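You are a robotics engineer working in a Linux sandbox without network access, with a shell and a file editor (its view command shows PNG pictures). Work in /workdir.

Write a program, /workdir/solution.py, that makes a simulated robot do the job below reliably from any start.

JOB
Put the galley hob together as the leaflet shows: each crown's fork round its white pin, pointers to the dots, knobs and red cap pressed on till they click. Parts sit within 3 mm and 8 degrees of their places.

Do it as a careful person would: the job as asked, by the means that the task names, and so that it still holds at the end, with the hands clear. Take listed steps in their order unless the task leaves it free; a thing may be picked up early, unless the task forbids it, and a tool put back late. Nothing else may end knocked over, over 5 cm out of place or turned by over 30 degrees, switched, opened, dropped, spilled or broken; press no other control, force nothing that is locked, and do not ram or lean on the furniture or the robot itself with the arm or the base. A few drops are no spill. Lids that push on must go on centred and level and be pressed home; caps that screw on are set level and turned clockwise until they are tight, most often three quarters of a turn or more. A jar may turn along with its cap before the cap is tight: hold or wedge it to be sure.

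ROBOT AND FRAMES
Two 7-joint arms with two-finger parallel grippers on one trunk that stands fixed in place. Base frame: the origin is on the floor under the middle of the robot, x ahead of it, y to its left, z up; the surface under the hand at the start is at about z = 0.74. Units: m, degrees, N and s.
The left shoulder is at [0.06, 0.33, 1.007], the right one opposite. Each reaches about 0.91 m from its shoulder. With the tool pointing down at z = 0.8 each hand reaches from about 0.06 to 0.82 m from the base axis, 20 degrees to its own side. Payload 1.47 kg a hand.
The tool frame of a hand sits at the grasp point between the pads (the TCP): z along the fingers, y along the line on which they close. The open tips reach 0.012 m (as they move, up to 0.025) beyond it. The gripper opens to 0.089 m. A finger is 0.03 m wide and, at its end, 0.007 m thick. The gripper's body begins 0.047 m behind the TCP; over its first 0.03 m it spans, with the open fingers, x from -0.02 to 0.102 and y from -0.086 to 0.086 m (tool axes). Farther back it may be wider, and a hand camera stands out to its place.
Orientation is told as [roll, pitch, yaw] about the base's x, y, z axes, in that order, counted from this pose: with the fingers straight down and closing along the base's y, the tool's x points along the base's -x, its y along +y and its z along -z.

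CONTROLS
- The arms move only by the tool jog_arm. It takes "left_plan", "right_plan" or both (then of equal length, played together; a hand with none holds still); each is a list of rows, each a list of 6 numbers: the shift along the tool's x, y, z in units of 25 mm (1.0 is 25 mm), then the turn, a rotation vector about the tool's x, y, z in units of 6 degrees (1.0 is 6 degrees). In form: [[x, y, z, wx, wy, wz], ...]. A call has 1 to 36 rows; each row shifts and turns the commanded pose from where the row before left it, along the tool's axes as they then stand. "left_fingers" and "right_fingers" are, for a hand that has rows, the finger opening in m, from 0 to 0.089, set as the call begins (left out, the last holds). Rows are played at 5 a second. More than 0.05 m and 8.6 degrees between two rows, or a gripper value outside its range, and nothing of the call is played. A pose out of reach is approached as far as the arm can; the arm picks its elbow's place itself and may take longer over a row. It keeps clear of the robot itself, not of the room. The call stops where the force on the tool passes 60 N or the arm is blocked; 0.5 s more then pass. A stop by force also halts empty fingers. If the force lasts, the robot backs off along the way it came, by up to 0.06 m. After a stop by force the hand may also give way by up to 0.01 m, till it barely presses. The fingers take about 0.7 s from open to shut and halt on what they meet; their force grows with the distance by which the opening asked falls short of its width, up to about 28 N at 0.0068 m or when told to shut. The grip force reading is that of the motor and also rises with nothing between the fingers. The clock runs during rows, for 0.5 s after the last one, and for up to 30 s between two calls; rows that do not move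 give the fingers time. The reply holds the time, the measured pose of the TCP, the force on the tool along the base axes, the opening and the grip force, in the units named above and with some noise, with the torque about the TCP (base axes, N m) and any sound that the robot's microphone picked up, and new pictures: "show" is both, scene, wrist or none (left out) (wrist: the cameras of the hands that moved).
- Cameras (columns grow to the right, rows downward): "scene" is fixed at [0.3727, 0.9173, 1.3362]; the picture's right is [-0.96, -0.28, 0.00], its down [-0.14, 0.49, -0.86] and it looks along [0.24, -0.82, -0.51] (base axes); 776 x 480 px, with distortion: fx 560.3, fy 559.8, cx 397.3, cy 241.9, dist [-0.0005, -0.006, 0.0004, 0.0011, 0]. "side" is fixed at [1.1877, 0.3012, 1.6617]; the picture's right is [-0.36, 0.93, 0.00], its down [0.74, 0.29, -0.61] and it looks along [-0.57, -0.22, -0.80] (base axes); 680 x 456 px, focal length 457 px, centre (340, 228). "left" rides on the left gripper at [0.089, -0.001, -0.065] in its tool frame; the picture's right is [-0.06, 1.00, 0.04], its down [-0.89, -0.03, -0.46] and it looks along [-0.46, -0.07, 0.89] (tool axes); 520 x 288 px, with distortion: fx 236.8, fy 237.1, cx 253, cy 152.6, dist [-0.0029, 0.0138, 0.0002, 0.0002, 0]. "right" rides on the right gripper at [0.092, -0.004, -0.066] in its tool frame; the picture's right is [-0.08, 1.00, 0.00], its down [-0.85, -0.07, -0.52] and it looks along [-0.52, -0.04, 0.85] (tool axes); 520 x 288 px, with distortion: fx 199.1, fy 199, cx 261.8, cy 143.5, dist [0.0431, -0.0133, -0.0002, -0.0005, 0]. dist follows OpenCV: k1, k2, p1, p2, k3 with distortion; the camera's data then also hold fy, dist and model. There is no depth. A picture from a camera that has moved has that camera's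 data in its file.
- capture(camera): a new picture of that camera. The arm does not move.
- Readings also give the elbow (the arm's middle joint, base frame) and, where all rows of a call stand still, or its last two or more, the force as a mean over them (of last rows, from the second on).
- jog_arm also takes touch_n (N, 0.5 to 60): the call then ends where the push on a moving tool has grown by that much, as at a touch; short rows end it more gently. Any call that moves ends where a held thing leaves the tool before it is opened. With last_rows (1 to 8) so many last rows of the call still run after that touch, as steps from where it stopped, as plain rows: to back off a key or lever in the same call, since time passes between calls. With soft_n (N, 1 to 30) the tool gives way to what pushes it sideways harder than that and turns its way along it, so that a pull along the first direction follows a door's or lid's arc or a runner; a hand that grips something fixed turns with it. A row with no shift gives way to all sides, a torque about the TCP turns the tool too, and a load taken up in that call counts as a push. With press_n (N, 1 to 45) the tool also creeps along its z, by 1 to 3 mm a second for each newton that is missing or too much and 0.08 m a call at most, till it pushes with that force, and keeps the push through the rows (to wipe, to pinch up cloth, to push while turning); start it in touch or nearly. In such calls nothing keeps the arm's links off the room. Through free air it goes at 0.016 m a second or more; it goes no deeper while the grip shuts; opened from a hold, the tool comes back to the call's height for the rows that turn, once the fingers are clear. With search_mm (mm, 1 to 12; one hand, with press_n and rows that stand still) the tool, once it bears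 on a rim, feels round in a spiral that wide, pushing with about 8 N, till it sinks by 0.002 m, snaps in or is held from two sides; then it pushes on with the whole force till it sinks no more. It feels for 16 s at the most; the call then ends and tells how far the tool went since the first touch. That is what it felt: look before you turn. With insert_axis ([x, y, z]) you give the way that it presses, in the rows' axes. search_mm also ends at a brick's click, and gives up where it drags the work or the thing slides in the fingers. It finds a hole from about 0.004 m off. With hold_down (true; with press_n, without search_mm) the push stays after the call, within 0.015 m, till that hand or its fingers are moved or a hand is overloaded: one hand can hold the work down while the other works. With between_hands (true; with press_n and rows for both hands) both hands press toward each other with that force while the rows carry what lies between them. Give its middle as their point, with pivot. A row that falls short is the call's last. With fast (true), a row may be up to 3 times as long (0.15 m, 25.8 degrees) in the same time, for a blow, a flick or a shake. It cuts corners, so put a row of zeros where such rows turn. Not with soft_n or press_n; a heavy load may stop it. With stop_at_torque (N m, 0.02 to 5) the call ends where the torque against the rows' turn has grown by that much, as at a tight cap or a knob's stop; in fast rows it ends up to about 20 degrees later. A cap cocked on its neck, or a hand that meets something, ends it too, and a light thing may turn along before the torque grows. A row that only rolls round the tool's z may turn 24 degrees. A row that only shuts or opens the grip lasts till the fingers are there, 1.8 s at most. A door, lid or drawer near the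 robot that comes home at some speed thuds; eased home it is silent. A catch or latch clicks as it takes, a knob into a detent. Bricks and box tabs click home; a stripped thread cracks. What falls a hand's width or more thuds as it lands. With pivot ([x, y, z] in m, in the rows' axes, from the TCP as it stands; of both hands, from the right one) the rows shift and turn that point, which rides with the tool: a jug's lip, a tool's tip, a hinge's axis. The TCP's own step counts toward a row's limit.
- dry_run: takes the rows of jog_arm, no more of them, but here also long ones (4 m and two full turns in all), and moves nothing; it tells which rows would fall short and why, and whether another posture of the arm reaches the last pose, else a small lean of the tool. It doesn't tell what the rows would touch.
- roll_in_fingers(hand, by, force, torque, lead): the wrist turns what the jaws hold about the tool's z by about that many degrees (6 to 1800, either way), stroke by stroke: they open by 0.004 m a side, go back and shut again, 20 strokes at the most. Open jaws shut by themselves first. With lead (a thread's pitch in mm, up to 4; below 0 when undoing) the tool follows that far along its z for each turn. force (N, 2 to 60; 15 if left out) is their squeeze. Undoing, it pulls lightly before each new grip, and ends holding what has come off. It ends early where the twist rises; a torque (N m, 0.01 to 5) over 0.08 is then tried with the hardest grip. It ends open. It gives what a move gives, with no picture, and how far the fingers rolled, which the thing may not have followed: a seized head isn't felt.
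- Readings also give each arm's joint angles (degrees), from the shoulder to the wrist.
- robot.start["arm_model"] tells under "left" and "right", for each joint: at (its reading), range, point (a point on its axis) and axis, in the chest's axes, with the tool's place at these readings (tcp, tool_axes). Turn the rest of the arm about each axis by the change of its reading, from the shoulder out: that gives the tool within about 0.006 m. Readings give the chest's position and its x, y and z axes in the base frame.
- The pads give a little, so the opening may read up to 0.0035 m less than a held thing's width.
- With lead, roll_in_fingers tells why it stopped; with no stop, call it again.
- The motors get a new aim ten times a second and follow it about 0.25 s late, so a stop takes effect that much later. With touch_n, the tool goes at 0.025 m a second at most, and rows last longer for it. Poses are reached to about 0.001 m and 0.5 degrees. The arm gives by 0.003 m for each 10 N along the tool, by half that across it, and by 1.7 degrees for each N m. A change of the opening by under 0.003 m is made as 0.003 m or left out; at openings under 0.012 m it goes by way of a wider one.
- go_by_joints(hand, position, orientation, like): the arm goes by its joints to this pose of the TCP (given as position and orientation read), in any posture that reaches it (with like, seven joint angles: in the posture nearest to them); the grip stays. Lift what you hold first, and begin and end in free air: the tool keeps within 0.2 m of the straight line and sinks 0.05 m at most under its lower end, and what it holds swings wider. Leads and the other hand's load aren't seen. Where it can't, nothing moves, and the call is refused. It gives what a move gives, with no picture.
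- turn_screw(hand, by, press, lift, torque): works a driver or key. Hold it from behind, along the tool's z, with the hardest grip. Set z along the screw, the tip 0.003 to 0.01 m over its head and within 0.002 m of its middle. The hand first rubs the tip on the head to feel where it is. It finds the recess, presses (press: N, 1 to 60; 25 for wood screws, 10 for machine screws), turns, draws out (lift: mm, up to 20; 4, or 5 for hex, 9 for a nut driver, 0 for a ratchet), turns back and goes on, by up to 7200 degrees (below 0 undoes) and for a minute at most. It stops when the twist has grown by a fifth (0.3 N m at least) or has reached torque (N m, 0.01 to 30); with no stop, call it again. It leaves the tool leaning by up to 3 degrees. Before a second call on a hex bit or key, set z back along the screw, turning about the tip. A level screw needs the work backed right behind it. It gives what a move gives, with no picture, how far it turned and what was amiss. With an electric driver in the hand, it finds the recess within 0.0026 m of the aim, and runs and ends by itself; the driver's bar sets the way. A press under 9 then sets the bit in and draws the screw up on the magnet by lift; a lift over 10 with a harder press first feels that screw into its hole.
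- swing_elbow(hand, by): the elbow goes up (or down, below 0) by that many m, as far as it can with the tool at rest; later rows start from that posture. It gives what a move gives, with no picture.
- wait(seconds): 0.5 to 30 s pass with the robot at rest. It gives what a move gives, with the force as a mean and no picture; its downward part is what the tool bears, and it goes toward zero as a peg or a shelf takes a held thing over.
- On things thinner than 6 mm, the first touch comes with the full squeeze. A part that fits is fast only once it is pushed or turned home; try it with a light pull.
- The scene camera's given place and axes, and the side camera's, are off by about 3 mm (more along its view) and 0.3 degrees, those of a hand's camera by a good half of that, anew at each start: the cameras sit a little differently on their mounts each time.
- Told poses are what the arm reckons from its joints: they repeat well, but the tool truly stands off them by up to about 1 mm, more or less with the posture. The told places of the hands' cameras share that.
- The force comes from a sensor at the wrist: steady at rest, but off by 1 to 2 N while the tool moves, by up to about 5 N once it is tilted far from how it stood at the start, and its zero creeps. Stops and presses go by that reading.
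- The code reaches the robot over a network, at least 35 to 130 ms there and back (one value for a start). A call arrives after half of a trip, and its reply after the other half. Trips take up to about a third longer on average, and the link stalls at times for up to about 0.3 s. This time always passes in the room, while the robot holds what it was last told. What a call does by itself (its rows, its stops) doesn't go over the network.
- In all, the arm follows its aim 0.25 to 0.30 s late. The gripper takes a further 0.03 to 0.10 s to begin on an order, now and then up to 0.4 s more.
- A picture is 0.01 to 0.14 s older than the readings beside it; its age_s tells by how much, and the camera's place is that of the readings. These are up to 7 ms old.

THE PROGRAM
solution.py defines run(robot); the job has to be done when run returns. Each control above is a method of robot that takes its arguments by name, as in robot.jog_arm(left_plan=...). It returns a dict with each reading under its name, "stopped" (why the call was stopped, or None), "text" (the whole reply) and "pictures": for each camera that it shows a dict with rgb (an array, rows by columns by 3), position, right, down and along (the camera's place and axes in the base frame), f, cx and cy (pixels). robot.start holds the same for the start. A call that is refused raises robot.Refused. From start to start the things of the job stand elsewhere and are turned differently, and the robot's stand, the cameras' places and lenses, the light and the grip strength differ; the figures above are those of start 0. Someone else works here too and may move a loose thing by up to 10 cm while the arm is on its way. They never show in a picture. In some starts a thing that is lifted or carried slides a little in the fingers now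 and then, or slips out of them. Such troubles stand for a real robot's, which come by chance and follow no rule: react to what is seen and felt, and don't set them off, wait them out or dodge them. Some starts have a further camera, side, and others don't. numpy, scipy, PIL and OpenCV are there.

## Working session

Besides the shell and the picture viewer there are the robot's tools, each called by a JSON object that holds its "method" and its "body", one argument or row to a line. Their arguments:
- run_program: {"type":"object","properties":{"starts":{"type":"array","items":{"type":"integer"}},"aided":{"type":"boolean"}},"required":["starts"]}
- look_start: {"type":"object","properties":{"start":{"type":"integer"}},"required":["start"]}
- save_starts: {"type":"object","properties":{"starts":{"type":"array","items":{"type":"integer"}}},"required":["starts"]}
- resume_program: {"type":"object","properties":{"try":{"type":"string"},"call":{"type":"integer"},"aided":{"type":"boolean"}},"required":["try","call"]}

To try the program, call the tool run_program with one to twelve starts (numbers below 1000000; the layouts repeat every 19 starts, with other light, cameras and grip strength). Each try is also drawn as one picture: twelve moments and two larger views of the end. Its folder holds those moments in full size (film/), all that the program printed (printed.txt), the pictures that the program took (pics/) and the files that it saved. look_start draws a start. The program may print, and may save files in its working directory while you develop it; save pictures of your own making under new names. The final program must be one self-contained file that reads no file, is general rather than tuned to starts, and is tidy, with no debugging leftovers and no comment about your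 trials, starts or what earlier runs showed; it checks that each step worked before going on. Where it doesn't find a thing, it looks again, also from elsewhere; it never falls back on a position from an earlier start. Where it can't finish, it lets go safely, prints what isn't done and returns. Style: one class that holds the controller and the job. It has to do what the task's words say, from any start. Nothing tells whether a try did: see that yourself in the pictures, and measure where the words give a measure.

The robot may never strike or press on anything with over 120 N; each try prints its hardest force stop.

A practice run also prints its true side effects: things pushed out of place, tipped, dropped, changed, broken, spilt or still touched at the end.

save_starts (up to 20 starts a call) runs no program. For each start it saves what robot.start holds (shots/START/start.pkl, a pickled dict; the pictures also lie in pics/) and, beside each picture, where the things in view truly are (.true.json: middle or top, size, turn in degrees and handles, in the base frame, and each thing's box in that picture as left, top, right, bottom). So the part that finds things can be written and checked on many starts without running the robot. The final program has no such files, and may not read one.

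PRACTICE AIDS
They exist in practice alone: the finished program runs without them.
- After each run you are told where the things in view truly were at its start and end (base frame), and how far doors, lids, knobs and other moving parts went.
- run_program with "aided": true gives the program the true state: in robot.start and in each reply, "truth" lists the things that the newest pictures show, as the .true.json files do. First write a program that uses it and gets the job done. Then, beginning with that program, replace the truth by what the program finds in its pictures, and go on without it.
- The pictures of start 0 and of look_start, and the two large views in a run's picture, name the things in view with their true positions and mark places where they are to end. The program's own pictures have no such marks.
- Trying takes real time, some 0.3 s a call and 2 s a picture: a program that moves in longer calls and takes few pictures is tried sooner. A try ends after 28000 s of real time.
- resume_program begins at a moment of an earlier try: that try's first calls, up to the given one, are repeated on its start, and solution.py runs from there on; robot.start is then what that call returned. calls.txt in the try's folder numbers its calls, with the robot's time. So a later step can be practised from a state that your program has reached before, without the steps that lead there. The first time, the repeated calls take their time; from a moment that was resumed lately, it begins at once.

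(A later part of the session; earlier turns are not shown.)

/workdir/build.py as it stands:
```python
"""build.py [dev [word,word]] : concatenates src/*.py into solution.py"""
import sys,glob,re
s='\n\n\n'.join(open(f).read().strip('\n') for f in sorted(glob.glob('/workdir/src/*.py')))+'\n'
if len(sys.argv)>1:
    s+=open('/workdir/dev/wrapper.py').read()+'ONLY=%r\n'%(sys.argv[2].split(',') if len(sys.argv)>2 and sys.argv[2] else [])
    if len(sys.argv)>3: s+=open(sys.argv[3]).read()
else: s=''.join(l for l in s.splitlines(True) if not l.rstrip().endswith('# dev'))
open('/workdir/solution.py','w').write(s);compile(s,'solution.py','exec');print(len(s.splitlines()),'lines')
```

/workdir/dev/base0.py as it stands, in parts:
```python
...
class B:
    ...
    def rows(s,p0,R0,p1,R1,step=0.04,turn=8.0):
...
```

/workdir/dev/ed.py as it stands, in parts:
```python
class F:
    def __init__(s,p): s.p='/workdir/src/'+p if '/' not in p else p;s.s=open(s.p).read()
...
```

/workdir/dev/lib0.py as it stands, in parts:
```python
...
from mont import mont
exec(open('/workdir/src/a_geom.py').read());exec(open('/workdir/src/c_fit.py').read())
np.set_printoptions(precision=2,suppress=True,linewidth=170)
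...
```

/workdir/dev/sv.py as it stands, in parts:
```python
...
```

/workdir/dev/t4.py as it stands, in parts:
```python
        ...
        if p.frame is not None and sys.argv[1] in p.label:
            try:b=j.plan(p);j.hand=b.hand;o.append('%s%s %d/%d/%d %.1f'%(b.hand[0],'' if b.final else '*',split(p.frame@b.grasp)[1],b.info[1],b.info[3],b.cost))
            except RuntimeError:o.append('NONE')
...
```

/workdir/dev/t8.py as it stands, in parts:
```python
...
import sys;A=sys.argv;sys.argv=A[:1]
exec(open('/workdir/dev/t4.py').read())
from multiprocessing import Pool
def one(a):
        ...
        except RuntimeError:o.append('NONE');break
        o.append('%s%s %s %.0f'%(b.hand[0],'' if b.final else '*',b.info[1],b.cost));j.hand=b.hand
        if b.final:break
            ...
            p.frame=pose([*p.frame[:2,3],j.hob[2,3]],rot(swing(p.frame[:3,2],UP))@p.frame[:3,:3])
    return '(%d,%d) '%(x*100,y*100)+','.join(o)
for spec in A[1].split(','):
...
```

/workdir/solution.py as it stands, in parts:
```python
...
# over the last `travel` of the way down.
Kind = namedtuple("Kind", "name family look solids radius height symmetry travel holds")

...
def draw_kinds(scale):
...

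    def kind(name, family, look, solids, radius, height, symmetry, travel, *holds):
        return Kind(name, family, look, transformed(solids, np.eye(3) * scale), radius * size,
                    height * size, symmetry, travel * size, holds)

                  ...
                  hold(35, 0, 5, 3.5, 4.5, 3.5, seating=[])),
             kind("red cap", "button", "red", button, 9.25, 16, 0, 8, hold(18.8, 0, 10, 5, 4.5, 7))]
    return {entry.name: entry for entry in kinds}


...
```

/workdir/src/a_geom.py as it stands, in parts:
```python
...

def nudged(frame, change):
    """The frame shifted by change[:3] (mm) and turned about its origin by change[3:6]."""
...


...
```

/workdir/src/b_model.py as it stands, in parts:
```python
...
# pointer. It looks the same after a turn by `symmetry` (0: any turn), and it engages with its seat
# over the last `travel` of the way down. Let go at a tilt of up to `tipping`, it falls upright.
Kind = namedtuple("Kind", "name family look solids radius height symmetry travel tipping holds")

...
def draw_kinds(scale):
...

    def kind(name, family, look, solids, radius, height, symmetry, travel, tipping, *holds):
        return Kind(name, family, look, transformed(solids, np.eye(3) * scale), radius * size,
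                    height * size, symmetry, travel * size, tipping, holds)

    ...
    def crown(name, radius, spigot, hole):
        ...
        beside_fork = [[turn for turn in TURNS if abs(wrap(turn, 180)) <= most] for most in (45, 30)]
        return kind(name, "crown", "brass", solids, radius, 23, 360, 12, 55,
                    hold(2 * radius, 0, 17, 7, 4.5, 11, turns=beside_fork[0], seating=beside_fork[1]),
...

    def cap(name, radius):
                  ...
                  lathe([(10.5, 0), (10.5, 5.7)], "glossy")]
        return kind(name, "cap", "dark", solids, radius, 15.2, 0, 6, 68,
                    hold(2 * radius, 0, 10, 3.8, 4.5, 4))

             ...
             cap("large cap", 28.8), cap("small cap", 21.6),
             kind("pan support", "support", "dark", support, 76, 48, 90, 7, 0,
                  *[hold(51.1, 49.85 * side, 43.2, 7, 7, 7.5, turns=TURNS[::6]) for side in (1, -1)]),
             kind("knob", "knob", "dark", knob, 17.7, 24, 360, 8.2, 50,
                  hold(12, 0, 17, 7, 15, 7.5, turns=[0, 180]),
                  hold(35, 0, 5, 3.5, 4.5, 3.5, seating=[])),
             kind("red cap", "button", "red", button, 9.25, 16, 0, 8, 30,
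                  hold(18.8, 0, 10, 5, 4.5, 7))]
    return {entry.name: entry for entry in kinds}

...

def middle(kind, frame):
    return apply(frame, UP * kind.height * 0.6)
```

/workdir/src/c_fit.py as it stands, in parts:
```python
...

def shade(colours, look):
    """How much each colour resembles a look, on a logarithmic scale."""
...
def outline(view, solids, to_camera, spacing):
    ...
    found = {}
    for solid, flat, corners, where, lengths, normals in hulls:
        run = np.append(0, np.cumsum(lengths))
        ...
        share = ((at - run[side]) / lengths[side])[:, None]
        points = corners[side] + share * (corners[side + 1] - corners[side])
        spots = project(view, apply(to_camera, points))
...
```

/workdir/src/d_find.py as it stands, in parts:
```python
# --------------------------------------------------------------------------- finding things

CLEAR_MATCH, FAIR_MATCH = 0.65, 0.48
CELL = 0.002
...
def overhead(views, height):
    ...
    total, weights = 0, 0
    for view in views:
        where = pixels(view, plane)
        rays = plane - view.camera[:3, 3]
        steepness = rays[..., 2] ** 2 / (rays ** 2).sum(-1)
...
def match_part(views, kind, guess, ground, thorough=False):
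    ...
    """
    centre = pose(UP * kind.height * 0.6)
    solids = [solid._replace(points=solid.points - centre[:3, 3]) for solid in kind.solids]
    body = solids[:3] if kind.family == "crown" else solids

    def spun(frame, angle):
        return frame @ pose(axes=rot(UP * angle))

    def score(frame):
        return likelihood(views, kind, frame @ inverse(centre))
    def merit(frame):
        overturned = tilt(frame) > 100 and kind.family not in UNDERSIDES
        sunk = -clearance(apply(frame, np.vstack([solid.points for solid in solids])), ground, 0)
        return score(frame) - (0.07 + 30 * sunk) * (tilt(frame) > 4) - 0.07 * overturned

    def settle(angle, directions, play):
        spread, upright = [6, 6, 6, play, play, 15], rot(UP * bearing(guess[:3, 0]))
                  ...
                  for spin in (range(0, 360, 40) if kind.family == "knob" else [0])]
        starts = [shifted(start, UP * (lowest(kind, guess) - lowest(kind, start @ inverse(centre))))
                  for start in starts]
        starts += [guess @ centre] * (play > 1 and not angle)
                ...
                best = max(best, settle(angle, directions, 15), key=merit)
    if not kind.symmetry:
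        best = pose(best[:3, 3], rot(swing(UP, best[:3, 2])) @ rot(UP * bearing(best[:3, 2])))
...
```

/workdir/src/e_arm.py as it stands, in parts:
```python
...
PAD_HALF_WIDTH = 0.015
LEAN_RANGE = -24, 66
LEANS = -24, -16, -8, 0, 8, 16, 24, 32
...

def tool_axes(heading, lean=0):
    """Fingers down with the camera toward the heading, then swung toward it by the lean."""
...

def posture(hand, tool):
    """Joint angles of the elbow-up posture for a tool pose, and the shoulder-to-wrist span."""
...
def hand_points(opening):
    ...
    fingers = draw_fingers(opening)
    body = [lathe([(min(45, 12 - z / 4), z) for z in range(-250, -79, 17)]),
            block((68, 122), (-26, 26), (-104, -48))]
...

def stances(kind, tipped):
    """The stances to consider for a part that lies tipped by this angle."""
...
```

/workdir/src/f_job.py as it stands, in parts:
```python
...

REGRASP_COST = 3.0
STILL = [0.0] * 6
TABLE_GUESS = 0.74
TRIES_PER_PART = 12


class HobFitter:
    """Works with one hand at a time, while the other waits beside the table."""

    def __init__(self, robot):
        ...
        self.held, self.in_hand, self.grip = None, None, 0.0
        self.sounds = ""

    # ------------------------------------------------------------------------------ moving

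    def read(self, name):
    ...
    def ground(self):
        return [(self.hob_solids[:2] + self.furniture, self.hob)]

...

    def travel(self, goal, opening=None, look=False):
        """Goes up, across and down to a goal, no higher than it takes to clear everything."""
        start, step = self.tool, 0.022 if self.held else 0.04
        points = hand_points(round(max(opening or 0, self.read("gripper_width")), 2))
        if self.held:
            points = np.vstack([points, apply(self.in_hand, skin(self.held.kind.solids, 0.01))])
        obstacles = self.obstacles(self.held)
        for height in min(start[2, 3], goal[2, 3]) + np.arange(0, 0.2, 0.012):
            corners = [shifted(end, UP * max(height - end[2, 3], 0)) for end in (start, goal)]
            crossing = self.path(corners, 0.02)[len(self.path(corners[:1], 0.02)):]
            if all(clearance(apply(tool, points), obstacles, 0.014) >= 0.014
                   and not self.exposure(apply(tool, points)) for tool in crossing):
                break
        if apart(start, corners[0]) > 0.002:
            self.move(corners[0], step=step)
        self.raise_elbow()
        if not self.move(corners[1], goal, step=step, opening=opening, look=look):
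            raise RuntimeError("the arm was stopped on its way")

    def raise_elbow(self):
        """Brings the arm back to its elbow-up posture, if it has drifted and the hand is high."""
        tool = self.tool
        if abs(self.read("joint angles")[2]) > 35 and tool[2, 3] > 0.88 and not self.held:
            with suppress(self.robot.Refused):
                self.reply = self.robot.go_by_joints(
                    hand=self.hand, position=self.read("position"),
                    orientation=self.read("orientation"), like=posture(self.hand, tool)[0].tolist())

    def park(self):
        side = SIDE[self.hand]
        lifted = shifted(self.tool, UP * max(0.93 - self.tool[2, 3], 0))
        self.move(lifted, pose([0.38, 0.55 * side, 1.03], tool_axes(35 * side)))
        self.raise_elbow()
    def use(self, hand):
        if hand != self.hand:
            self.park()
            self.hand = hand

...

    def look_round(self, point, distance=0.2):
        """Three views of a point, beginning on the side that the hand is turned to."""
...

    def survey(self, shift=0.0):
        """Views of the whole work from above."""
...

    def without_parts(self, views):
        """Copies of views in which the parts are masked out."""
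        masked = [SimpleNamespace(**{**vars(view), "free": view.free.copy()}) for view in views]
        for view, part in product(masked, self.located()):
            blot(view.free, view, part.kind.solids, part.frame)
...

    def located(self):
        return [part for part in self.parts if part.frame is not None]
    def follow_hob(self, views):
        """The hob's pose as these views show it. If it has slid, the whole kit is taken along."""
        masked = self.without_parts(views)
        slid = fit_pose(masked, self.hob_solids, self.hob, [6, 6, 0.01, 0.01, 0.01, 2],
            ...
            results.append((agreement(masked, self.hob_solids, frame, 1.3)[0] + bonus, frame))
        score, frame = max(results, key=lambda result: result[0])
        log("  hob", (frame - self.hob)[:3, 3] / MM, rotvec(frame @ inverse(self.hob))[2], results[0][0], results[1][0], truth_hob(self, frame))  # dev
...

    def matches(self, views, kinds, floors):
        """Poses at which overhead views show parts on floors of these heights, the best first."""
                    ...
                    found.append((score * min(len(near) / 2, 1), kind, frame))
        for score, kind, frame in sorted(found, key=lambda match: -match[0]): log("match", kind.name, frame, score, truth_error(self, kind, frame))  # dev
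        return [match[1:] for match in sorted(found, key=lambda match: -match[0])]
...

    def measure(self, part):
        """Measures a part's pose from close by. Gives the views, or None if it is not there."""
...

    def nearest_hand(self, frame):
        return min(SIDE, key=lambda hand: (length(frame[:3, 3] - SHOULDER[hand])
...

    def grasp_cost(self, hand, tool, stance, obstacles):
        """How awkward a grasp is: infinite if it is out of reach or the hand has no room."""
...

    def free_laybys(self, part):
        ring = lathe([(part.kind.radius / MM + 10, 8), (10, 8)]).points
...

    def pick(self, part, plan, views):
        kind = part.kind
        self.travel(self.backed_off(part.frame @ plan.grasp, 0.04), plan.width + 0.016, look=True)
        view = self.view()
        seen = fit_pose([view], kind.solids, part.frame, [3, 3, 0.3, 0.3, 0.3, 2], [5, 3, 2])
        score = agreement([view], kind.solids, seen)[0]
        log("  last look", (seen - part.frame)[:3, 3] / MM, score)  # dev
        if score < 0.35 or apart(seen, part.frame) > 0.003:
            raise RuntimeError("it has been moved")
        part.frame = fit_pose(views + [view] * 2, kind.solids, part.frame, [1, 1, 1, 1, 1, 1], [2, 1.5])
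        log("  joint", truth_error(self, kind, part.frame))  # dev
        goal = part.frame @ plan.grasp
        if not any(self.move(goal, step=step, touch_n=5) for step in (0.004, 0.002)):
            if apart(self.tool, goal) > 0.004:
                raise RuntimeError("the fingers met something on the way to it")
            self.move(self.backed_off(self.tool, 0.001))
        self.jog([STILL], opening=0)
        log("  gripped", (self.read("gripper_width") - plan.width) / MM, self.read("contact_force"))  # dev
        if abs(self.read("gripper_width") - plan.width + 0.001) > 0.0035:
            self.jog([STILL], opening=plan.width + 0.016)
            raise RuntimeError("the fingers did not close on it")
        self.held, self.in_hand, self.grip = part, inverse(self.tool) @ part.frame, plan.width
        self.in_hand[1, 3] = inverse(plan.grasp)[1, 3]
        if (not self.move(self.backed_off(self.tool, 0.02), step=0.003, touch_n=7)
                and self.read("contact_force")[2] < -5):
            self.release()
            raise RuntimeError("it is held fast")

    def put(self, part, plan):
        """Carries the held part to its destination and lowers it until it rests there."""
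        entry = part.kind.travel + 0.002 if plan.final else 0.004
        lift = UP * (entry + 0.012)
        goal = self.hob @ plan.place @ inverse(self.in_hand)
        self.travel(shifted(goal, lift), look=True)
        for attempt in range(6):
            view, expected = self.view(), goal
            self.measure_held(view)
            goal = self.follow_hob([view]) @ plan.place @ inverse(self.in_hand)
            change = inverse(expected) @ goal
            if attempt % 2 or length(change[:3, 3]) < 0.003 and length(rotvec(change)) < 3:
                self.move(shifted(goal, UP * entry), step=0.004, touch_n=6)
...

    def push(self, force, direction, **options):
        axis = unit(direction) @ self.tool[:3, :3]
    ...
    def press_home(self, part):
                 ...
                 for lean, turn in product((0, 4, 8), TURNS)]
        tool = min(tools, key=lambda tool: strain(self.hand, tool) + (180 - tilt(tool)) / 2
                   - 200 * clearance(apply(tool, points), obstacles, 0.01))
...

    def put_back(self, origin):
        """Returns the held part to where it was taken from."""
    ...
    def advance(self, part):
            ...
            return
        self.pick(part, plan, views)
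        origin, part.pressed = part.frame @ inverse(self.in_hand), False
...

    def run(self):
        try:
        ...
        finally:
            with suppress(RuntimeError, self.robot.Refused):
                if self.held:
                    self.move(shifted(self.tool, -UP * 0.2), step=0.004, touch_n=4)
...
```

```bash
cd /workdir && cat > /tmp/e.py <<'EOF'
exec(open('/workdir/dev/ed.py').read())
f=F('b_model.py')
f.rep("symmetry travel tipping holds\")","symmetry travel holds\")")
f.rep(" Let go at a tilt of up to `tipping`, it falls upright.","")
f.rep("symmetry, travel, tipping, *holds","symmetry, travel, *holds")
f.rep("travel * size, tipping, holds","travel * size, holds")
f.rep("23, 360, 12, 55,","23, 360, 12,")
f.rep("15.2, 0, 6, 68,","15.2, 0, 6,")
f.rep("48, 90, 7, 0,","48, 90, 7,")
f.rep("360, 8.2, 50,","360, 8.2,")
f.rep("16, 0, 8, 30,\n                  hold(18.8, 0, 10, 5, 4.5, 7))","16, 0, 8, hold(18.8, 0, 10, 5, 4.5, 7))")
f.between("def middle",None,'''def middle(kind, frame):
    return apply(frame, UP * kind.height * 0.6)


def corners(kind, frame):
    return apply(frame, np.vstack([solid.points for solid in kind.solids]))


def lowest(kind, frame):
    return corners(kind, frame)[:, 2].min()
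''')
f=F('e_arm.py')
f.between("LEAN_RANGE =","def tool_axes",'''LEANS = range(-24, 33, 8)
PINCH_LEANS = range(-60, 81, 10)


''')
f.between("def stances",None,'''def grasp(hold, lean, turn):
    """The tool's pose in a part's frame.

    Leaning pads take a part near their lower corner, so that this corner stays clear of whatever
    is under the part.
    """
    sine, cosine = max(abs(np.sin(np.radians(lean))), 1e-9), np.cos(np.radians(lean))
    inset = np.clip((hold.drop - hold.depth * cosine) / sine, hold.inset, PAD_HALF_WIDTH)
    depth = min(hold.depth, (hold.drop - inset * sine) / cosine)
    contact = pose(level(turn + 90) * hold.aside + UP * hold.height, tool_axes(turn, lean))
    return contact @ pose([np.sign(lean) * (PAD_HALF_WIDTH - inset), 0,
                           depth - tip_reach(hold.width)])


def fouls_fork(kind, hold, lean, turn):
    """Whether a pad that takes a crown by its rim would meet the fork."""
    if kind.family != "crown" or abs(wrap(turn, 180)) not in (30, 45):
        return False
    pads = apply(grasp(hold, lean, turn), hand_points(round(hold.width, 3)))
    return clearance(pads, [(kind.solids[-2:], np.eye(4))]) < 0.001


def pinches(kind, frame):
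    """Level pinches across a part in any attitude: tool pose, width, and how askew it is."""
    points = corners(kind, frame)
    for turn in TURNS:
        across = points @ level(turn + 90)
        first, second = (points[side > side.max() - 0.0008].mean(0) for side in (across, -across))
        width, centre = np.ptp(across), (first + second) / 2
        centre[2] = max(centre[2], points[:, 2].min() + 0.009)
        skew = length(np.cross(first - second, level(turn + 90))) / width
        for lean, shift in product(PINCH_LEANS, (-0.011, 0, 0.011)):
            if skew < 0.35 and width < WIDE_OPEN - 0.012:
                offset = pose([shift, 0, 0.006 - tip_reach(width)])
                yield pose(centre, tool_axes(turn, lean)) @ offset, width, skew + 5 * abs(shift)
''')
f=F('d_find.py')
f.rep("apply(frame, np.vstack([solid.points for solid in solids]))","corners(kind, frame @ inverse(centre))")
f.rep("0.65, 0.48","0.65, 0.52")
f=F('c_fit.py')
f.rep("for solid, flat, corners, where","for solid, flat, ring, where")
f.rep("points = corners[side] + share * (corners[side + 1] - corners[side])","points = ring[side] + share * (ring[side + 1] - ring[side])")
f=F('f_job.py')
f.rep("self.hob_solids[:2] + self.furniture","self.hob_solids[1:2] + self.furniture")
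f.rep('''TRIES_PER_PART = 12
''','''TRIES_PER_PART = 12

# A part's move to a place (in the hob's frame), which is its seat if the move is final. The grasp
# is the tool's pose in the part's frame; the jaws should meet it within `slack` of the width.
Transfer = namedtuple("Transfer", "cost hand grasp width slack place final")
''')
f.rep('''        self.sounds = ""

    # ---''','''        self.sounds = ""
        self.failed_grasps = []

    # ---''')
f.between("    def grasp_cost","    def free_laybys",'''    def grasp_cost(self, hand, tool, width, obstacles):
        """How awkward a grasp is: infinite if it is out of reach or the hand has no room."""
        cost = strain(hand, tool) if tool[2, 2] < -0.1 else np.inf
        if cost == np.inf:
            return cost
        opening = round(width + 0.016, 3)
        points = apply(tool, hand_points(opening) + UP * (tip_reach(width) - tip_reach(opening)))
        gap = clearance(points, obstacles, 0.006)
        if gap < 0.001:
            return np.inf
        failures = sum(apart(tool, failed) < 0.015 and length(tool - failed) < 0.3
                       for failed in self.failed_grasps)
        return (cost + 400 * (0.006 - gap) + 4 * tool[2, 1] ** 2 + 30 * self.exposure(points)
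                + 3 * failures)

    def plan(self, part):
        """The best next transfer of a part."""
        best = self.plan_seating(part)
        if best.cost > 12:
            best = self.plan_righting(part) or best
        log("  plan", part.label, best.hand, best.grasp, best.final, best.place, best.cost)  # dev
        if best.cost == np.inf:
            raise RuntimeError("no grasp of it is within reach")
        return best

    def plan_seating(self, part):
        """A transfer straight to the seat, or to a lay-by from which the seat can be reached."""
        kind, obstacles, options = part.kind, self.obstacles(part), []
        stances = list(product(kind.holds, LEANS))
        spins = [i for i, turn in enumerate(TURNS) if turn % (kind.symmetry or 1) == 0]

        def costs_at(frame, seating=False):
            """Per hand, the costs by turn and stance of holding the part at a pose."""
            table = {hand: np.full((len(TURNS), len(stances)), np.inf) for hand in SIDE}
            for (i, turn), (j, (hold, lean)) in product(enumerate(TURNS), enumerate(stances)):
                if (turn in hold.turns and (turn in hold.seating or not seating)
                        and not fouls_fork(kind, hold, lean, turn)):
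                    tool, slant = frame @ grasp(hold, lean, turn), abs(lean) / 20
                    for hand in SIDE:
                        table[hand][i, j] = (self.grasp_cost(hand, tool, hold.width, obstacles)
                                             + min(slant, slant ** 2))
            return table

        def offer(puts, place, spin, remaining):
            for hand in SIDE:
                costs = picks[hand] + np.roll(puts[hand], -spin, 0)
                i, j = np.unravel_index(np.argmin(costs), costs.shape)
                options.append(Transfer(costs[i, j] + remaining + 0.3 * (hand != self.hand), hand,
                                        grasp(*stances[j], TURNS[i]), stances[j][0].width, 0.0035,
                                        place @ pose(axes=rot(UP * TURNS[spin])), not remaining))

        picks, seats = costs_at(part.frame), costs_at(self.hob @ part.seat, seating=True)
        for spin in spins:
            offer(seats, part.seat, spin, 0)
        detour = np.min([*picks.values()]) + np.min([*seats.values()]) + REGRASP_COST
        for layby in self.free_laybys(part) if min(o.cost for o in options) > detour else ():
            rests = costs_at(self.hob @ layby)
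            for spin in range(len(TURNS)):
                onward = min((np.roll(rests[hand], -spin, 0) + np.roll(seats[hand], -last, 0)).min()
                             for hand, last in product(SIDE, spins))
                offer(rests, layby, spin, REGRASP_COST + onward)
        return min(options, key=lambda option: option.cost)

    def plan_righting(self, part):
        """A transfer of a tumbled part to a lay-by, where it lands as upright as can be."""
        kind, obstacles, laybys = part.kind, self.obstacles(part), self.free_laybys(part)
        options, best = [], None
        for (tool, width, skew), hand in product(pinches(kind, part.frame), SIDE):
            cost = self.grasp_cost(hand, tool, width, obstacles) + 12 * skew + 2 * tool[2, 2]
            pinch = inverse(part.frame) @ tool
            for lean in PINCH_LEANS if cost < np.inf else ():
                landing = pose(axes=tool_axes(0, lean)) @ inverse(pinch)
                landing = shifted(landing, -np.r_[middle(kind, landing)[:2], lowest(kind, landing)])
                options.append(Transfer(cost + tilt(landing) / 4 + (hand != self.hand), hand, pinch,
                                        width, 0.3 * width, landing, False))
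        for option in sorted(options, key=lambda option: option.cost):
            if best and option.cost > best.cost - 1.5:
                break
            for layby, turn in product(laybys, TURNS):
                place = layby @ pose(axes=rot(UP * turn)) @ option.place
                tool = shifted(self.hob @ place @ option.grasp, UP * 0.005)
                cost = (option.cost + self.grasp_cost(option.hand, tool, option.width, obstacles)
                        + np.random.uniform(0, 0.5))
                if cost < (best.cost if best else np.inf):
                    best = option._replace(cost=cost, place=place)
        return best

''')
f.between("    def travel","    def raise_elbow",'''    def travel(self, goal, opening=None, look=False):
        """Goes up, across and down to a goal. A held part stays as low as it can all the way."""
        start, step = self.aim, 0.022 if self.held else 0.04
        points = hand_points(round(max(opening or 0, self.read("gripper_width")), 2))
        if self.held:
            points = np.vstack([points, apply(self.in_hand, skin(self.held.kind.solids, 0.01))])
        crossing = [start] + self.path([goal], 0.02)
        heights = [self.safe_height(tool, points, min(start[2, 3], goal[2, 3])) for tool in crossing]
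        if self.held:
            legs = [start[2, 3], *np.maximum(heights[:-1], heights[1:]), goal[2, 3]]
            route = [at_height(tool, height) for tool, *rise in zip(crossing, legs, legs[1:])
                     if np.ptp(rise) > 0.001 for height in rise]
        else:
            above, *route = (at_height(end, max(end[2, 3], *heights)) for end in (start, goal))
            if apart(start, above) > 0.002:
                self.move(above)
            self.raise_elbow()
        if not self.move(*route, goal, step=step, opening=opening, look=look):
            raise RuntimeError("the arm was stopped on its way")

    def safe_height(self, tool, points, least):
        """The least height at which points that ride with a tool are well clear of everything."""
        obstacles = self.obstacles(self.held)
        for height in least + np.arange(0, 0.2, 0.012):
            placed = apply(at_height(tool, height), points)
            if clearance(placed, obstacles, 0.014) >= 0.014 and not self.exposure(placed):
                break
        return height

''')
f.rep('''        lifted = shifted(self.tool, UP * max(0.93 - self.tool[2, 3], 0))
        self.move(lifted, pose(''','''        self.move(self.raised(), pose(''')
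f.rep('''    def park(self):''','''    def raised(self):
        return at_height(self.tool, max(self.tool[2, 3], 0.93))

    def park(self):''')
f=F('a_geom.py')
f.rep('''def nudged''','''def at_height(frame, height):
    return shifted(frame, UP * (height - frame[2, 3]))


def nudged''')
f=F('/workdir/dev/t8.py')
f.between("        o.append('%s%s %s","    return '(%d","""        o.append('%s%s'%(b.hand[0],'!' if b.final else '*' if b.slack<.004 else '%d>%d t%d'%(180-tilt(p.frame@b.grasp),180-tilt(b.place@b.grasp),tilt(b.place))));j.hand=b.hand
        if b.final:break
        F=j.hob@b.place;t=tilt(F)
        t2={'cap':0 if t<80 else 92 if t<100 else 180,'crown':0 if t<25 else 42 if t<75 else 90 if t<105 else 180,'knob':0 if t<62 else 129,'button':0 if t<45 else 90 if t<135 else 180}[k.family]
        F=pose(F[:3,3],rot(unit(swing(UP,F[:3,2]))*(t2-t))@F[:3,:3]);p.frame=shifted(F,UP*(j.hob[2,3]-lowest(k,F)))
""")
f=F('/workdir/dev/t4.py')
f.rep("b.info[1],b.info[3]","180-tilt(b.grasp),b.width/MM")
EOF
python3 /tmp/e.py; timeout 570 python3 dev/t8.py "large cap:180,small cap:180,small cap:92,small crown:42,large crown:180,left knob:129,red cap:90,red cap:180" 8
```

```text
large cap:180 (0,-18) r70>50 t60,l! | (-3,36) l19>79 t80,l! | (-10,-16) r80>50 t50,l! | (-4,-27) l30>80 t70,l! | (-2,32) l19>80 t80,l10>79 t7,r! | (-9,-35) r30>80 t70,l! | (-3,-12) l70>50 t60,l! | (-11,-15) l79>50 t50,l! 7s
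small cap:180 (0,-18) r70>40 t70,r! | (-3,36) l19>79 t80,l9>79 t2,r! | (-10,-16) r80>40 t60,r! | (-4,-27) l19>79 t80,l9>79 t7,l! | (-2,32) l19>79 t80,l10>79 t8,r! | (-9,-35) r59>49 t70,r! | (-3,-12) l59>50 t70,l! | (-11,-15) l79>40 t60,l! 10s
small cap:92 (0,-18) r0>79 t13,r! | (-3,36) NONE | (-10,-16) r9>79 t4,r! | (-14,-21) l10>80 t10,l! | (7,0) r9>79 t22,r! | (-9,-35) r10>79 t4,r! | (-3,-12) l10>79 t5,l! | (-11,-15) r10>80 t3,l! 4s
small crown:42 (0,-18) r*,r! | (7,-15) r39>80 t10,r! | (-10,-16) r*,r! | (-14,-21) l*,l! | (7,0) r*,r! | (8,12) l29>69 t7,r! | (-3,-12) l9>30 t3,l! | (-11,-15) l*,l! 3s
large crown:180 (0,-18) r70>49 t60,r*,l! | (-3,36) l10>79 t90,l*,l! | (-10,-16) l50>79 t50,l! | (-5,6) l30>79 t70,l! | (-2,32) l19>79 t80,l19>69 t6,r! | (8,12) l30>79 t70,l! | (-3,-12) r50>79 t50,r*,l! | (-11,-15) l50>79 t50,l! 7s
left knob:129 (0,-18) r19>79 t29,l! | (-3,36) l19>80 t29,r! | (-10,-16) r20>70 t39,r! | (-1,-32) l40>50 t39,l*,l! | (7,0) NONE | (3,24) l30>79 t19,r! | (-7,38) l30>79 t19,l! | (0,31) l19>79 t37,l! 5s
red cap:90 (0,-18) NONE | (-3,36) l0>79 t36,l! | (-10,-16) r0>80 t27,r! | (-14,-21) l0>80 t27,l! | (7,0) NONE | (3,24) l10>79 t36,l! | (-7,38) l0>79 t36,l! | (0,31) l0>79 t10,l! 6s
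red cap:180 (0,-18) r10>80 t90,r0>80 t26,r! | (-3,36) l10>80 t90,l0>80 t10,l! | (-10,-16) r80>10 t90,r0>80 t10,r! | (-1,-32) l10>79 t90,l0>79 t24,l! | (7,0) NONE | (3,24) l10>79 t90,l0>79 t10,l! | (-7,38) l10>79 t90,l0>80 t24,l! | (0,31) l10>80 t90,l0>80 t10,l! 33s
```

```bash
cd /workdir && cat > /tmp/e.py <<'EOF'
exec(open('/workdir/dev/ed.py').read())
f=F('e_arm.py')
f.rep('''for z in range(-250, -79, 17)]),''','''for z in range(-233, -79, 17)] + [(65, -250)]),''')
f.rep('''def posture''','''def leaning(tool):
    return 180 - tilt(tool)


def posture''')
f.rep("tool pose, width, and how askew it is","tool pose, width and how unsure it is")
f.rep("width, skew + 5 * abs(shift)","width, 12 * skew + 60 * abs(shift)")
f.rep('''                offset = pose([shift, 0, 0.006 - tip_reach(width)])
                yield pose(centre, tool_axes(turn, lean)) @ offset,''','''                contact = pose(centre, tool_axes(turn, lean))
                tool = contact @ pose([shift, 0, 0.006 - tip_reach(width)])
                yield tool,''')
f=F('f_job.py')
f.rep("(180 - tilt(tool))","leaning(tool)")
f.between("        for (tool, width, skew), hand","    def free_laybys",'''        for (tool, width, doubt), hand in product(pinches(kind, part.frame), SIDE):
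            cost = (self.grasp_cost(hand, tool, width, obstacles) + doubt + (hand != self.hand)
                    + (leaning(tool) / 40) ** 3)
            pinch = inverse(part.frame) @ tool
            for lean in PINCH_LEANS if cost < np.inf else ():
                landing = pose(axes=tool_axes(0, lean)) @ inverse(pinch)
                landing = shifted(landing, -np.r_[middle(kind, landing)[:2], lowest(kind, landing)])
                total = cost + abs(lean / 40) ** 3 + (tilt(landing) / 20) ** 2
                options.append(Transfer(total, hand, pinch, width, 0.3 * width, landing, False))
        for option in sorted(options, key=lambda option: option.cost):
            if best and option.cost > best.cost - 1:
                break
            for layby, turn in product(laybys, TURNS):
                place = layby @ pose(axes=rot(UP * turn)) @ option.place
                tool = shifted(self.hob @ place @ option.grasp, UP * 0.005)
                cost = (option.cost + self.grasp_cost(option.hand, tool, option.width, obstacles)
                        + np.random.uniform(0, 0.5))
                if cost < (best.cost if best else np.inf):
                    best = option._replace(cost=cost, place=place)
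        return best

''')
f.between("    def pick(","    def push(",'''    def pick(self, part, plan, views):
        """Takes a last look at a part from just above, grips it and lifts it a little."""
        kind = part.kind
        self.travel(self.backed_off(part.frame @ plan.grasp, 0.04), plan.width + 0.016, look=True)
        last = self.showing(part, [self.view()])
        seen = fit_pose(last, kind.solids, part.frame, [3, 3, 0.3, 0.3, 0.3, 2], [5, 3, 2])
        score, count = agreement(last, kind.solids, seen)
        log("  last look", (seen - part.frame)[:3, 3] / MM, score, count)  # dev
        if count > 30 and (score < 0.35 or apart(seen, part.frame) > 0.003):
            raise RuntimeError("it has been moved")
        part.frame = fit_pose(self.showing(part, views) + last * 2, kind.solids, part.frame,
                              [1] * 6, [2, 1.5])
        log("  joint", truth_error(self, kind, part.frame))  # dev
        goal = part.frame @ plan.grasp
        if not any(self.move(goal, step=step, touch_n=5) for step in (0.004, 0.002)):
            if apart(self.tool, goal) > 0.004:
                raise RuntimeError("the fingers met something on the way to it")
            self.move(self.backed_off(self.tool, 0.001))
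        self.jog([STILL], opening=0)
        self.grip = self.read("gripper_width") + 0.001
        log("  gripped", (self.read("gripper_width") - plan.width) / MM, self.read("contact_force"))  # dev
        if abs(self.grip - plan.width) > plan.slack:
            self.jog([STILL], opening=plan.width + 0.016)
            raise RuntimeError("the fingers did not close on it")
        self.held, self.in_hand = part, inverse(self.tool) @ part.frame
        self.in_hand[1, 3] = inverse(plan.grasp)[1, 3]
        before, free = self.read("contact_force")[2], shifted(self.tool, self.way_out(part))
        if (not self.move(free, self.backed_off(free, 0.018), step=0.003, touch_n=7)
                and self.read("contact_force")[2] < min(before, 0) - 5):
            self.release()
            raise RuntimeError("it is held fast")

    def way_out(self, part):
        """The least shift that frees a part from under the hob's edge or a pan support."""
        shifts = [UP * 0.002 + level(turn) * distance
                  for distance, turn in product(np.arange(0, 0.021, 0.004), TURNS)]
        eaves = [(self.hob_solids[:1], self.hob)] * self.is_beside_hob(part) + [
            (other.kind.solids, other.frame) for other in self.located()
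            if other.kind.family == "support" and other is not part]
        points = corners(part.kind, part.frame)
        return max(shifts, key=lambda by: clearance(points + by, eaves, 0.001) - 0.1 * length(by))

    def set_down(self, goal):
        """Takes the tool above a goal, lowers it until the held part rests, and lets go."""
        self.travel(shifted(goal, UP * 0.018))
        for step in (0.002, 0.001):
            self.move(shifted(goal, -UP * 0.006), step=step, touch_n=3)
            if self.tool[2, 3] < goal[2, 3] + 0.003:
                break
        log("  set down", (self.tool - goal)[:3, 3] / MM, self.read("contact_force"))  # dev
        self.release()

    def seat(self, part, place):
        """Carries the held part to its seat, measures it in the fingers and feels it in."""
        entry = UP * (part.kind.travel + 0.002)
        hover = entry + UP * 0.012
        goal = self.hob @ place @ inverse(self.in_hand)
        self.travel(shifted(goal, hover), look=True)
        for attempt in range(6):
            view, expected = self.view(), goal
            self.measure_held(view)
            goal = self.follow_hob([view]) @ place @ inverse(self.in_hand)
            change = inverse(expected) @ goal
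            if attempt % 2 or length(change[:3, 3]) < 0.003 and length(rotvec(change)) < 3:
                self.move(shifted(goal, entry), step=0.004, touch_n=6)
                log("  entry", truth_error(self, part.kind, self.tool @ self.in_hand))  # dev
                self.move(shifted(goal, entry), shifted(goal, -UP * 0.008), step=0.001, touch_n=3)
                log("  touched", (self.tool - goal)[:3, 3] / MM, self.read("contact_force"), truth_error(self, part.kind, goal @ self.in_hand))  # dev
                if self.tool[2, 3] - goal[2, 3] > 0.003:
                    self.push(8, -UP, search_mm=3)
                    self.push(1, -UP)
                    log("  searched", (self.tool - goal)[:3, 3] / MM, self.read("contact_force"), truth_error(self, part.kind, goal @ self.in_hand))  # dev
                if self.tool[2, 3] - goal[2, 3] < 0.003:
                    return
                self.move(shifted(self.aim, UP * 0.012), step=0.006)
            self.move(shifted(goal, hover), step=0.008, look=True)
        raise RuntimeError("it did not go into its seat")

''')
f.between("    def put_back","    # -------------------------------------------------------------------------","")
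f.between("        self.pick(part, plan, views)","    def run(",'''        self.failed_grasps.append(part.frame @ plan.grasp)
        self.pick(part, plan, views)
        origin, part.pressed, self.sounds = part.frame @ inverse(self.in_hand), False, ""
        try:
            if plan.final:
                self.seat(part, plan.place)
                if snaps:
                    self.push_until_click()
                self.release()
            else:
                self.set_down(self.hob @ plan.place @ inverse(self.in_hand))
            self.failed_grasps.pop()
        finally:
            if self.held:
                self.set_down(origin)

    def fit_part(self, part):
        """Works on a part until it is seen in its seat. False if the tries run out."""
        self.sounds, self.failed_grasps, tries = "", [], 0
        if skip(part): return True  # dev
        while not part.done and tries < TRIES_PER_PART:
            try:
                self.advance(part)
            except (RuntimeError, self.robot.Refused) as setback:
                print(f"{part.label}: {setback}")
                part.lost = True
                self.let_go()
            tries += 4 if part.frame is None else 1
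        return part.done

    def let_go(self):
        """Puts down whatever is held, where it is, and raises the hand."""
        with suppress(RuntimeError, self.robot.Refused):
            if self.held:
                self.move(shifted(self.tool, -UP * 0.2), step=0.004, touch_n=4)
                self.release()
        self.move(self.raised())

''')
f.between("            with suppress(RuntimeError, self.robot.Refused):\n                if self.held","            self.park()\n            missing","            self.let_go()\n")
f.rep("TRIES_PER_PART = 12","TRIES_PER_PART = 16")
f.between("    def measure(self","    def nearest_hand",'''    def is_beside_hob(self, part):
        return bool(corners(part.kind, part.frame)[:, 2].max() < self.hob[2, 3])

    def showing(self, part, views):
        """The views with the hob's top masked out, if it can hide the part."""
        return masked(views, [(self.hob_solids[:1], self.hob)] * self.is_beside_hob(part))

    def is_resting(self, kind, frame, play):
        """Whether a part at this pose would lie on something, rather than hang in the air."""
        others = [obstacle for obstacle in self.obstacles() if obstacle[0] is not kind.solids]
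        return clearance(apply(frame, skin(kind.solids, 0.01)), others) < play

    def measure(self, part):
        """Measures a part's pose from close by. Gives the views, or None if it is not there."""
        kind, views = part.kind, []
        distance = 0.23 if kind.family == "support" else 0.19
        for angles in (USUAL_VIEWS, EXTRA_VIEWS):
            views += self.look_round(middle(kind, part.frame), distance, angles)
            frame, score = match_part(self.showing(part, views), kind, part.frame, self.ground,
                                      thorough=True)
            log("  measured", part.label, self.hand, frame, score, truth_error(self, kind, frame))  # dev
            if score < FAINT_MATCH or not self.is_resting(kind, frame, 0.012):
                return None
            part.frame = frame
            if score > CLEAR_MATCH and tilt(frame) < 4:
                break
        part.lost = score < FAIR_MATCH
        return None if part.lost else views

    def search(self, part):
        """Looks for a part around its last place, and then over the whole table."""
        for wide in (False, True)[part.frame is None:]:
            if wide:
                views = self.survey(np.random.uniform(-0.03, 0.03))
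            else:
                views = self.look_round(np.append(part.frame[:2, 3], TABLE_GUESS), 0.33)
            part.frame = None
            floors = self.board_height, self.hob[2, 3]
            candidates = []
            for kind, frame in self.matches(views, [part.kind], floors, thorough=True):
                if all(apart(frame, other) > kind.radius / 2 for other in candidates) and (
                        self.is_vacant(kind, frame) or apart(frame, self.hob @ part.seat) < 0.03):
                    candidates.append(frame)
            for part.frame in candidates[:3]:
                self.use(self.nearest_hand(part.frame))
                with suppress(RuntimeError):
                    if views := self.measure(part):
                        return views
            part.frame = None
        raise RuntimeError("it was not found")

''')
f.between("    def matches(","        for score, kind, frame in sorted(found",'''    def matches(self, views, kinds, floors, thorough=False):
        """Poses at which overhead views show parts on floors of these heights, the best first."""
        found = []
        for kind, floor in product(kinds, floors):
            shown = masked(views, [(self.hob_solids[:1], self.hob)] * int(floor < self.hob[2, 3]), 1)
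            for guess in part_guesses(kind, *overhead(shown, floor + 0.65 * kind.height), floor):
                near = nearest_views(shown, middle(kind, guess), 3)
                frame, score = match_part(near, kind, guess, self.ground, thorough)
                if score > 0.2 and self.is_resting(kind, frame, 0.019):
                    found.append((score * min(len(near) / 2, 1), kind, frame))
''')
f.rep('''        for view in views:
            blot(view.free, view, self.hob_solids[:1], self.hob, 1)
''','')
f.between("    def without_parts","    def located",'''    def without_parts(self, views):
        return masked(views, [(part.kind.solids, part.frame) for part in self.located()])

''')
f.between("        masked = self.without_parts(views)","        score, frame = max(results",'''        bare = self.without_parts(views)
        slid = fit_pose(bare, self.hob_solids, self.hob, [6, 6, 0.01, 0.01, 0.01, 2],
                        [14, 10, 7, 5, 3])
        results = []
        for start, bonus in ((self.hob, 0.05), (slid, 0)):
            frame = fit_pose(bare, self.hob_solids, start, [1, 1, 0.5, 0.03, 0.03, 0.2],
                             [3, 2, 1.5])
            results.append((agreement(bare, self.hob_solids, frame, 1.3)[0] + bonus, frame))
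''')
f.between("    def look_round","    def survey",'''    def look_round(self, point, distance, angles=USUAL_VIEWS):
        """Views of a point at these turns and leans, from the side that the hand is turned to."""
        side = 1 if SIDE[self.hand] * self.read("joint angles")[6] > 0 else -1
        return [self.look(point, distance, turn * side, lean) for turn, lean in angles]

''')
f.rep('''REGRASP_COST = 3.0
''','''# The hand's turns and leans for the views of a part.
USUAL_VIEWS = (75, 0), (0, 30), (-75, 0)
EXTRA_VIEWS = (120, -10), (0, -10), (-120, -10)

REGRASP_COST = 3.0
''')
f=F('c_fit.py')
f.rep('''def shade''','''def masked(views, drawings, margin=3):
    """Copies of views in which drawings, given as (solids, frame), are masked out."""
    copies = [SimpleNamespace(**{**vars(view), "free": view.free.copy()}) for view in views]
    for view, drawing in product(copies, drawings):
        blot(view.free, view, *drawing, margin)
    return copies


def shade''')
f=F('d_find.py')
f.rep("CLEAR_MATCH, FAIR_MATCH = 0.65, 0.52","CLEAR_MATCH, FAIR_MATCH, FAINT_MATCH = 0.65, 0.52, 0.33")
f.rep("shifted(start, UP * (lowest(kind, guess) - lowest(kind, start @ inverse(centre))))\n                  for start in starts]","shifted(start, UP * (floor - lowest(kind, start @ inverse(centre))))\n                  for start in starts]")
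f.rep("    centre = pose(UP * kind.height * 0.6)\n","    centre, floor = pose(UP * kind.height * 0.6), lowest(kind, guess)\n")
EOF
python3 /tmp/e.py; python3 build.py && timeout 570 python3 dev/t8.py "large cap:180,small cap:180,small cap:92,small crown:42,large crown:180,left knob:129,red cap:90" 8; python3 dev/t2.py | grep "#"
```

```text
1495 lines
large cap:180 (0,-18) r70>50 t60,l! | (-3,36) l19>79 t80,l! | (-10,-16) r70>50 t60,l! | (-4,-27) l30>80 t70,l! | (-2,32) r50>50 t80,r19>49 t23,r! | (-9,-35) r59>49 t70,r! | (-3,-12) l70>50 t60,l! | (-11,-15) l70>50 t60,l! 8s
small cap:180 (0,-18) l59>50 t70,l! | (-3,36) l19>79 t80,l30>39 t22,r! | (-10,-16) l59>50 t70,r! | (-4,-27) l50>50 t80,l30>40 t23,l! | (-2,32) l59>40 t80,r30>39 t23,r! | (-9,-35) r59>49 t70,r! | (-3,-12) l59>50 t70,l! | (-11,-15) l59>50 t70,l! 13s
small cap:92 (0,-18) r10>50 t33,r! | (-3,36) NONE | (-10,-16) r40>30 t24,r! | (-14,-21) l30>40 t24,l! | (7,0) r9>59 t42,r! | (-9,-35) r19>39 t32,r! | (-3,-12) l19>50 t24,l! | (-11,-15) r30>40 t22,l! 5s
small crown:42 (0,-18) r*,r! | (7,-15) r19>9 t28,r*,r! | (-10,-16) r*,r! | (-14,-21) l*,l! | (7,0) r*,r! | (8,12) l19>39 t22,r! | (-3,-12) l9>19 t16,l! | (-11,-15) l*,l! 4s
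large crown:180 (0,-18) r70>49 t60,r*,l! | (-3,36) l10>79 t90,l*,l! | (-10,-16) l50>69 t60,l! | (-5,6) l70>50 t60,l*,l! | (-2,32) r50>49 t80,r29>39 t21,r! | (8,12) l59>50 t70,r*,l! | (-3,-12) l70>49 t60,l! | (-11,-15) l50>79 t50,l! 9s
left knob:129 (0,-18) r19>70 t39,l! | (-3,36) l19>59 t49,r! | (-10,-16) l50>39 t39,r! | (-1,-32) l40>50 t39,l*,l! | (7,0) NONE | (3,24) l40>50 t39,l! | (-7,38) l30>50 t49,l! | (0,31) l10>59 t59,l! 6s
red cap:90 (0,-18) NONE | (-3,36) l19>39 t48,l10>50 t30,l! | (-10,-16) r40>20 t49,r0>50 t55,r39>19 t45,r0>59 t46 | (-14,-21) l20>40 t48,l40>20 t45,l40>20 t49,l50>20 t43 | (7,0) NONE | (3,24) l19>40 t45,l40>20 t49,l0>60 t30,l! | (-7,38) l40>20 t44,l! | (0,31) l40>20 t30,l! 25s
    #203 11/7:113 0.28 [  0.7  -8.6 -37.3] yaw 0 tilt 0/155
    #528 13/3:96 0.45 [-2.6  0.8 -9. ] yaw -2 tilt 23/25
    #531 13/3:111 0.48 [-0.4  1.3 -6.4] yaw 0 tilt 12/17
    #554 13/5:154 0.29 [ -1.1  -2.6 -10. ] yaw 0 tilt 7/17
    #557 13/5:172 0.34 [ 0.3  1.7 -9. ] yaw 0 tilt 9/17
    #7 0 0.69 [-0.3  1.2 -0.6] yaw 0 tilt 31/0
    #99 07/0:61 0.75 [ 0.2  0.2 -2.3] yaw 0 tilt 0/0
    #158 11/4:70 0.80 [0.5 0.1 2.7] yaw 0 tilt 0/0
    #268 12/11:63 0.80 [0.4 0.2 3. ] yaw 0 tilt 0/0
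    #469 13/11:106 0.95 [-0.   0.5  2.5] yaw 0 tilt 175/180
    #80 33 0.32 [ -1.9  -0.2 -14.1] yaw 15 tilt 0/43
    #436 13/0:51 0.59 [-0.6  0.7 -2.1] yaw -13 tilt 37/42
    #464 13/11:51 0.75 [0.2 0.6 0.1] yaw 14 tilt 42/42
    #489 13/13:46 0.70 [-0.  0. -1.] yaw -15 tilt 42/43
    #543 13/5:77 0.54 [ 4.  -2.8  5.4] yaw -22 tilt 141/43
```

```bash
cd /workdir && cat > /tmp/e.py <<'EOF'
exec(open('/workdir/dev/ed.py').read())
f=F('f_job.py')
f.rep("(tilt(landing) / 20) ** 2","(4 * tilt(landing) / tipping) ** 2")
f.rep("        options, best = [], None\n","        options, best, tipping = [], None, bearing([kind.height / 2, kind.radius])\n")
f=F('d_find.py')
f.between("    def settle(","    if not kind.symmetry",'''    def attitudes(angle, directions):
        upright = rot(UP * bearing(guess[:3, 0]))
        for direction in np.arange(directions) * 360 / directions:
            for spin in range(0, 360, 40) if kind.family == "knob" else [0]:
                axes = upright @ rot(level(direction) * angle) @ rot(UP * spin)
                start = pose(middle(kind, guess), axes)
                yield shifted(start, UP * (floor - lowest(kind, start @ inverse(centre))))

    def settle(starts, play, reaches):
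        spread = [reaches[0]] * 3 + [play, play, 15]
        rough = [fit_pose(views, body, start, spread, reaches) for start in starts]
        results = []
        for frame in sorted(rough, key=score)[-2:]:
            frame = fit_pose(views, body, frame, spread, [5, 4, 3, 2])
            if kind.family == "crown":
                turn = fork_direction(views, kind, frame @ inverse(centre))
                frame = frame @ pose(axes=rot(UP * turn))
            results.append(fit_pose(views, solids, frame, spread, [2, 1.5, 1.5]))
        return max(results, key=merit)

    best = settle(attitudes(0, 1), 0.01, [7, 5, 3])
    tipped = settle([*attitudes(0, 1), guess @ centre], 15, [7, 5, 3])
    if merit(tipped) > merit(best) + 0.05 * (tilt(tipped) < 4 and kind.family != "support"):
        best = tipped
    others = [(18, 8)] if kind.family == "support" else [(180, 1), (38, 6), (90, 8), (135, 6)]
    for angle, directions in others * thorough:
        if score(best) < CLEAR_MATCH or kind.family in UNDERSIDES:
            best = max(best, settle(attitudes(angle, directions), 15, [14, 9, 6, 4]), key=merit)
''')
f.between("    def spun(","    def score(","")
EOF
python3 /tmp/e.py; python3 dev/t2.py
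```

```text
knob 105 score 0.43 0.86 pos [-0.02 -0.01 -0.08] [0.43 0.49 0.56] yaw 0.9 tilt 0.2 0.5s
large cap 71 score 0.65 0.81 pos [-0.09 -0.14 -0.33] [0.47 0.45 0.63] yaw 0.0 tilt 1.0 0.7s
large crown 73 score 0.62 0.71 pos [-0.   -0.08 -0.06] [0.46 0.4  0.59] yaw 0.8 tilt 0.5 0.3s
pan support 122 score 0.72 0.87 pos [-0.09  0.01 -0.01] [0.46 0.5  0.74] yaw 0.3 tilt 0.2 0.9s
    #203 11/7:113 0.64 [ 0.3 -2.3 -6.1] yaw 0 tilt 25/155
red cap 52 score 0.77 0.89 pos [ 0.09  0.02 -0.24] [0.46 0.51 0.7 ] yaw 0.0 tilt 1.8 0.5s
small cap 72 score 0.60 0.77 pos [-0.1  -0.07  0.16] [0.41 0.45 0.67] yaw 0.0 tilt 1.6 0.7s
    #7 0 0.69 [-0.3  1.2 -0.5] yaw 0 tilt 31/0
    #99 07/0:61 0.76 [ 0.1  0.2 -2.3] yaw 0 tilt 0/0
    #158 11/4:70 0.80 [0.5 0.1 2.7] yaw 0 tilt 0/0
    #268 12/11:63 0.81 [0.4 0.2 2.9] yaw 0 tilt 0/0
    #469 13/11:106 0.95 [-0.   0.5  2.6] yaw 0 tilt 174/180
small crown 73 score 0.62 0.70 pos [ 0.05 -0.02 -0.09] [0.42 0.38 0.68] yaw 0.4 tilt 0.1 0.3s
    #80 33 0.68 [ 0.6  0.7 -0.8] yaw 13 tilt 41/43
    #436 13/0:51 0.62 [-0.3  0.5 -0.2] yaw -14 tilt 42/42
    #464 13/11:51 0.75 [0.2 0.6 0.1] yaw 14 tilt 42/42
    #489 13/13:46 0.70 [-0.  0. -1.] yaw -15 tilt 42/43
    #543 13/5:77 0.67 [0.3 0.1 0.2] yaw -14 tilt 42/43
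```

```bash
cd /workdir && cat > dev/drop.py <<'EOF'

_jog=HobFitter.jog;_dropped=set();_rng=np.random.default_rng()
def _dropjog(self,rows,opening=None,**k):
    if self.held and 'touch_n' not in k and 'press_n' not in k and len(rows)>9 and self.held.label not in _dropped:
        _dropped.add(self.held.label);n=int(_rng.integers(1,len(rows)-3));_jog(self,rows[:n])
        log('DROP',self.held.label,inverse(self.hob)@self.tool@self.in_hand)
        _jog(self,rows[n:n+2],self.grip+0.006);return _jog(self,[STILL],0)
    return _jog(self,rows,opening,**k)
HobFitter.jog=_dropjog
_fit=HobFitter.fit_part
HobFitter.fit_part=lambda self,part:_fit(self,part) or True
TRIES_PER_PART=9
EOF
python3 dev/t8.py "red cap:90,small cap:180" 6; python3 dev/t4.py "" "[0,11,13,14]"; python3 build.py dev '' dev/drop.py && python3 -m pyflakes solution.py 2>&1 | head
```

```text
red cap:90 (0,-18) NONE | (-3,36) l19>50 t31,l! | (-10,-16) r50>19 t32,l! | (-14,-21) l10>60 t31,l! | (7,0) NONE | (3,24) l10>59 t29,r! 7s
small cap:180 (0,-18) l59>50 t70,l! | (-3,36) l19>79 t80,l30>39 t22,r! | (-10,-16) r80>40 t60,r! | (-4,-27) l50>50 t80,l30>40 t23,l! | (-2,32) l59>40 t80,r30>39 t23,r! | (-9,-35) r59>49 t70,r! 12s
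0 r* 91/7/54 4.5 | l -14/16/40 3.1 | r* 40/0/56 3.9 | l 24/24/42 4.7 | l 74/0/49 1.6 | r 82/0/49 1.5 | l -73/0/11 0.3 | r -64/0/11 1.1 | r 1/0/18 0.0 5s
11 r* -32/0/54 3.7 | r 31/7/40 1.1 | r* 48/0/56 3.7 | l 82/32/42 4.2 | l -58/7/49 2.0 | r 95/0/49 1.8 | l -37/0/11 0.3 | r 89/7/11 1.8 | r 86/0/18 0.0 7s
13 l -38/7/52 1.0 | l -105/7/39 1.7 | r* 80/0/54 4.1 | l -89/16/40 2.2 | l 84/0/48 1.3 | r 97/0/48 2.0 | l -43/0/11 0.3 | l 51/0/11 0.0 | r 80/0/17 1.6 4s
14 l -42/7/57 1.8 | l 41/0/42 0.3 | r* 103/7/59 4.3 | l 7/0/44 0.3 | l -100/0/52 1.5 | l -80/16/52 3.5 | l 80/0/12 2.2 | l -108/0/12 0.0 | l 101/7/19 2.4 4s
1573 lines
python3.13: No module named pyflakes
```

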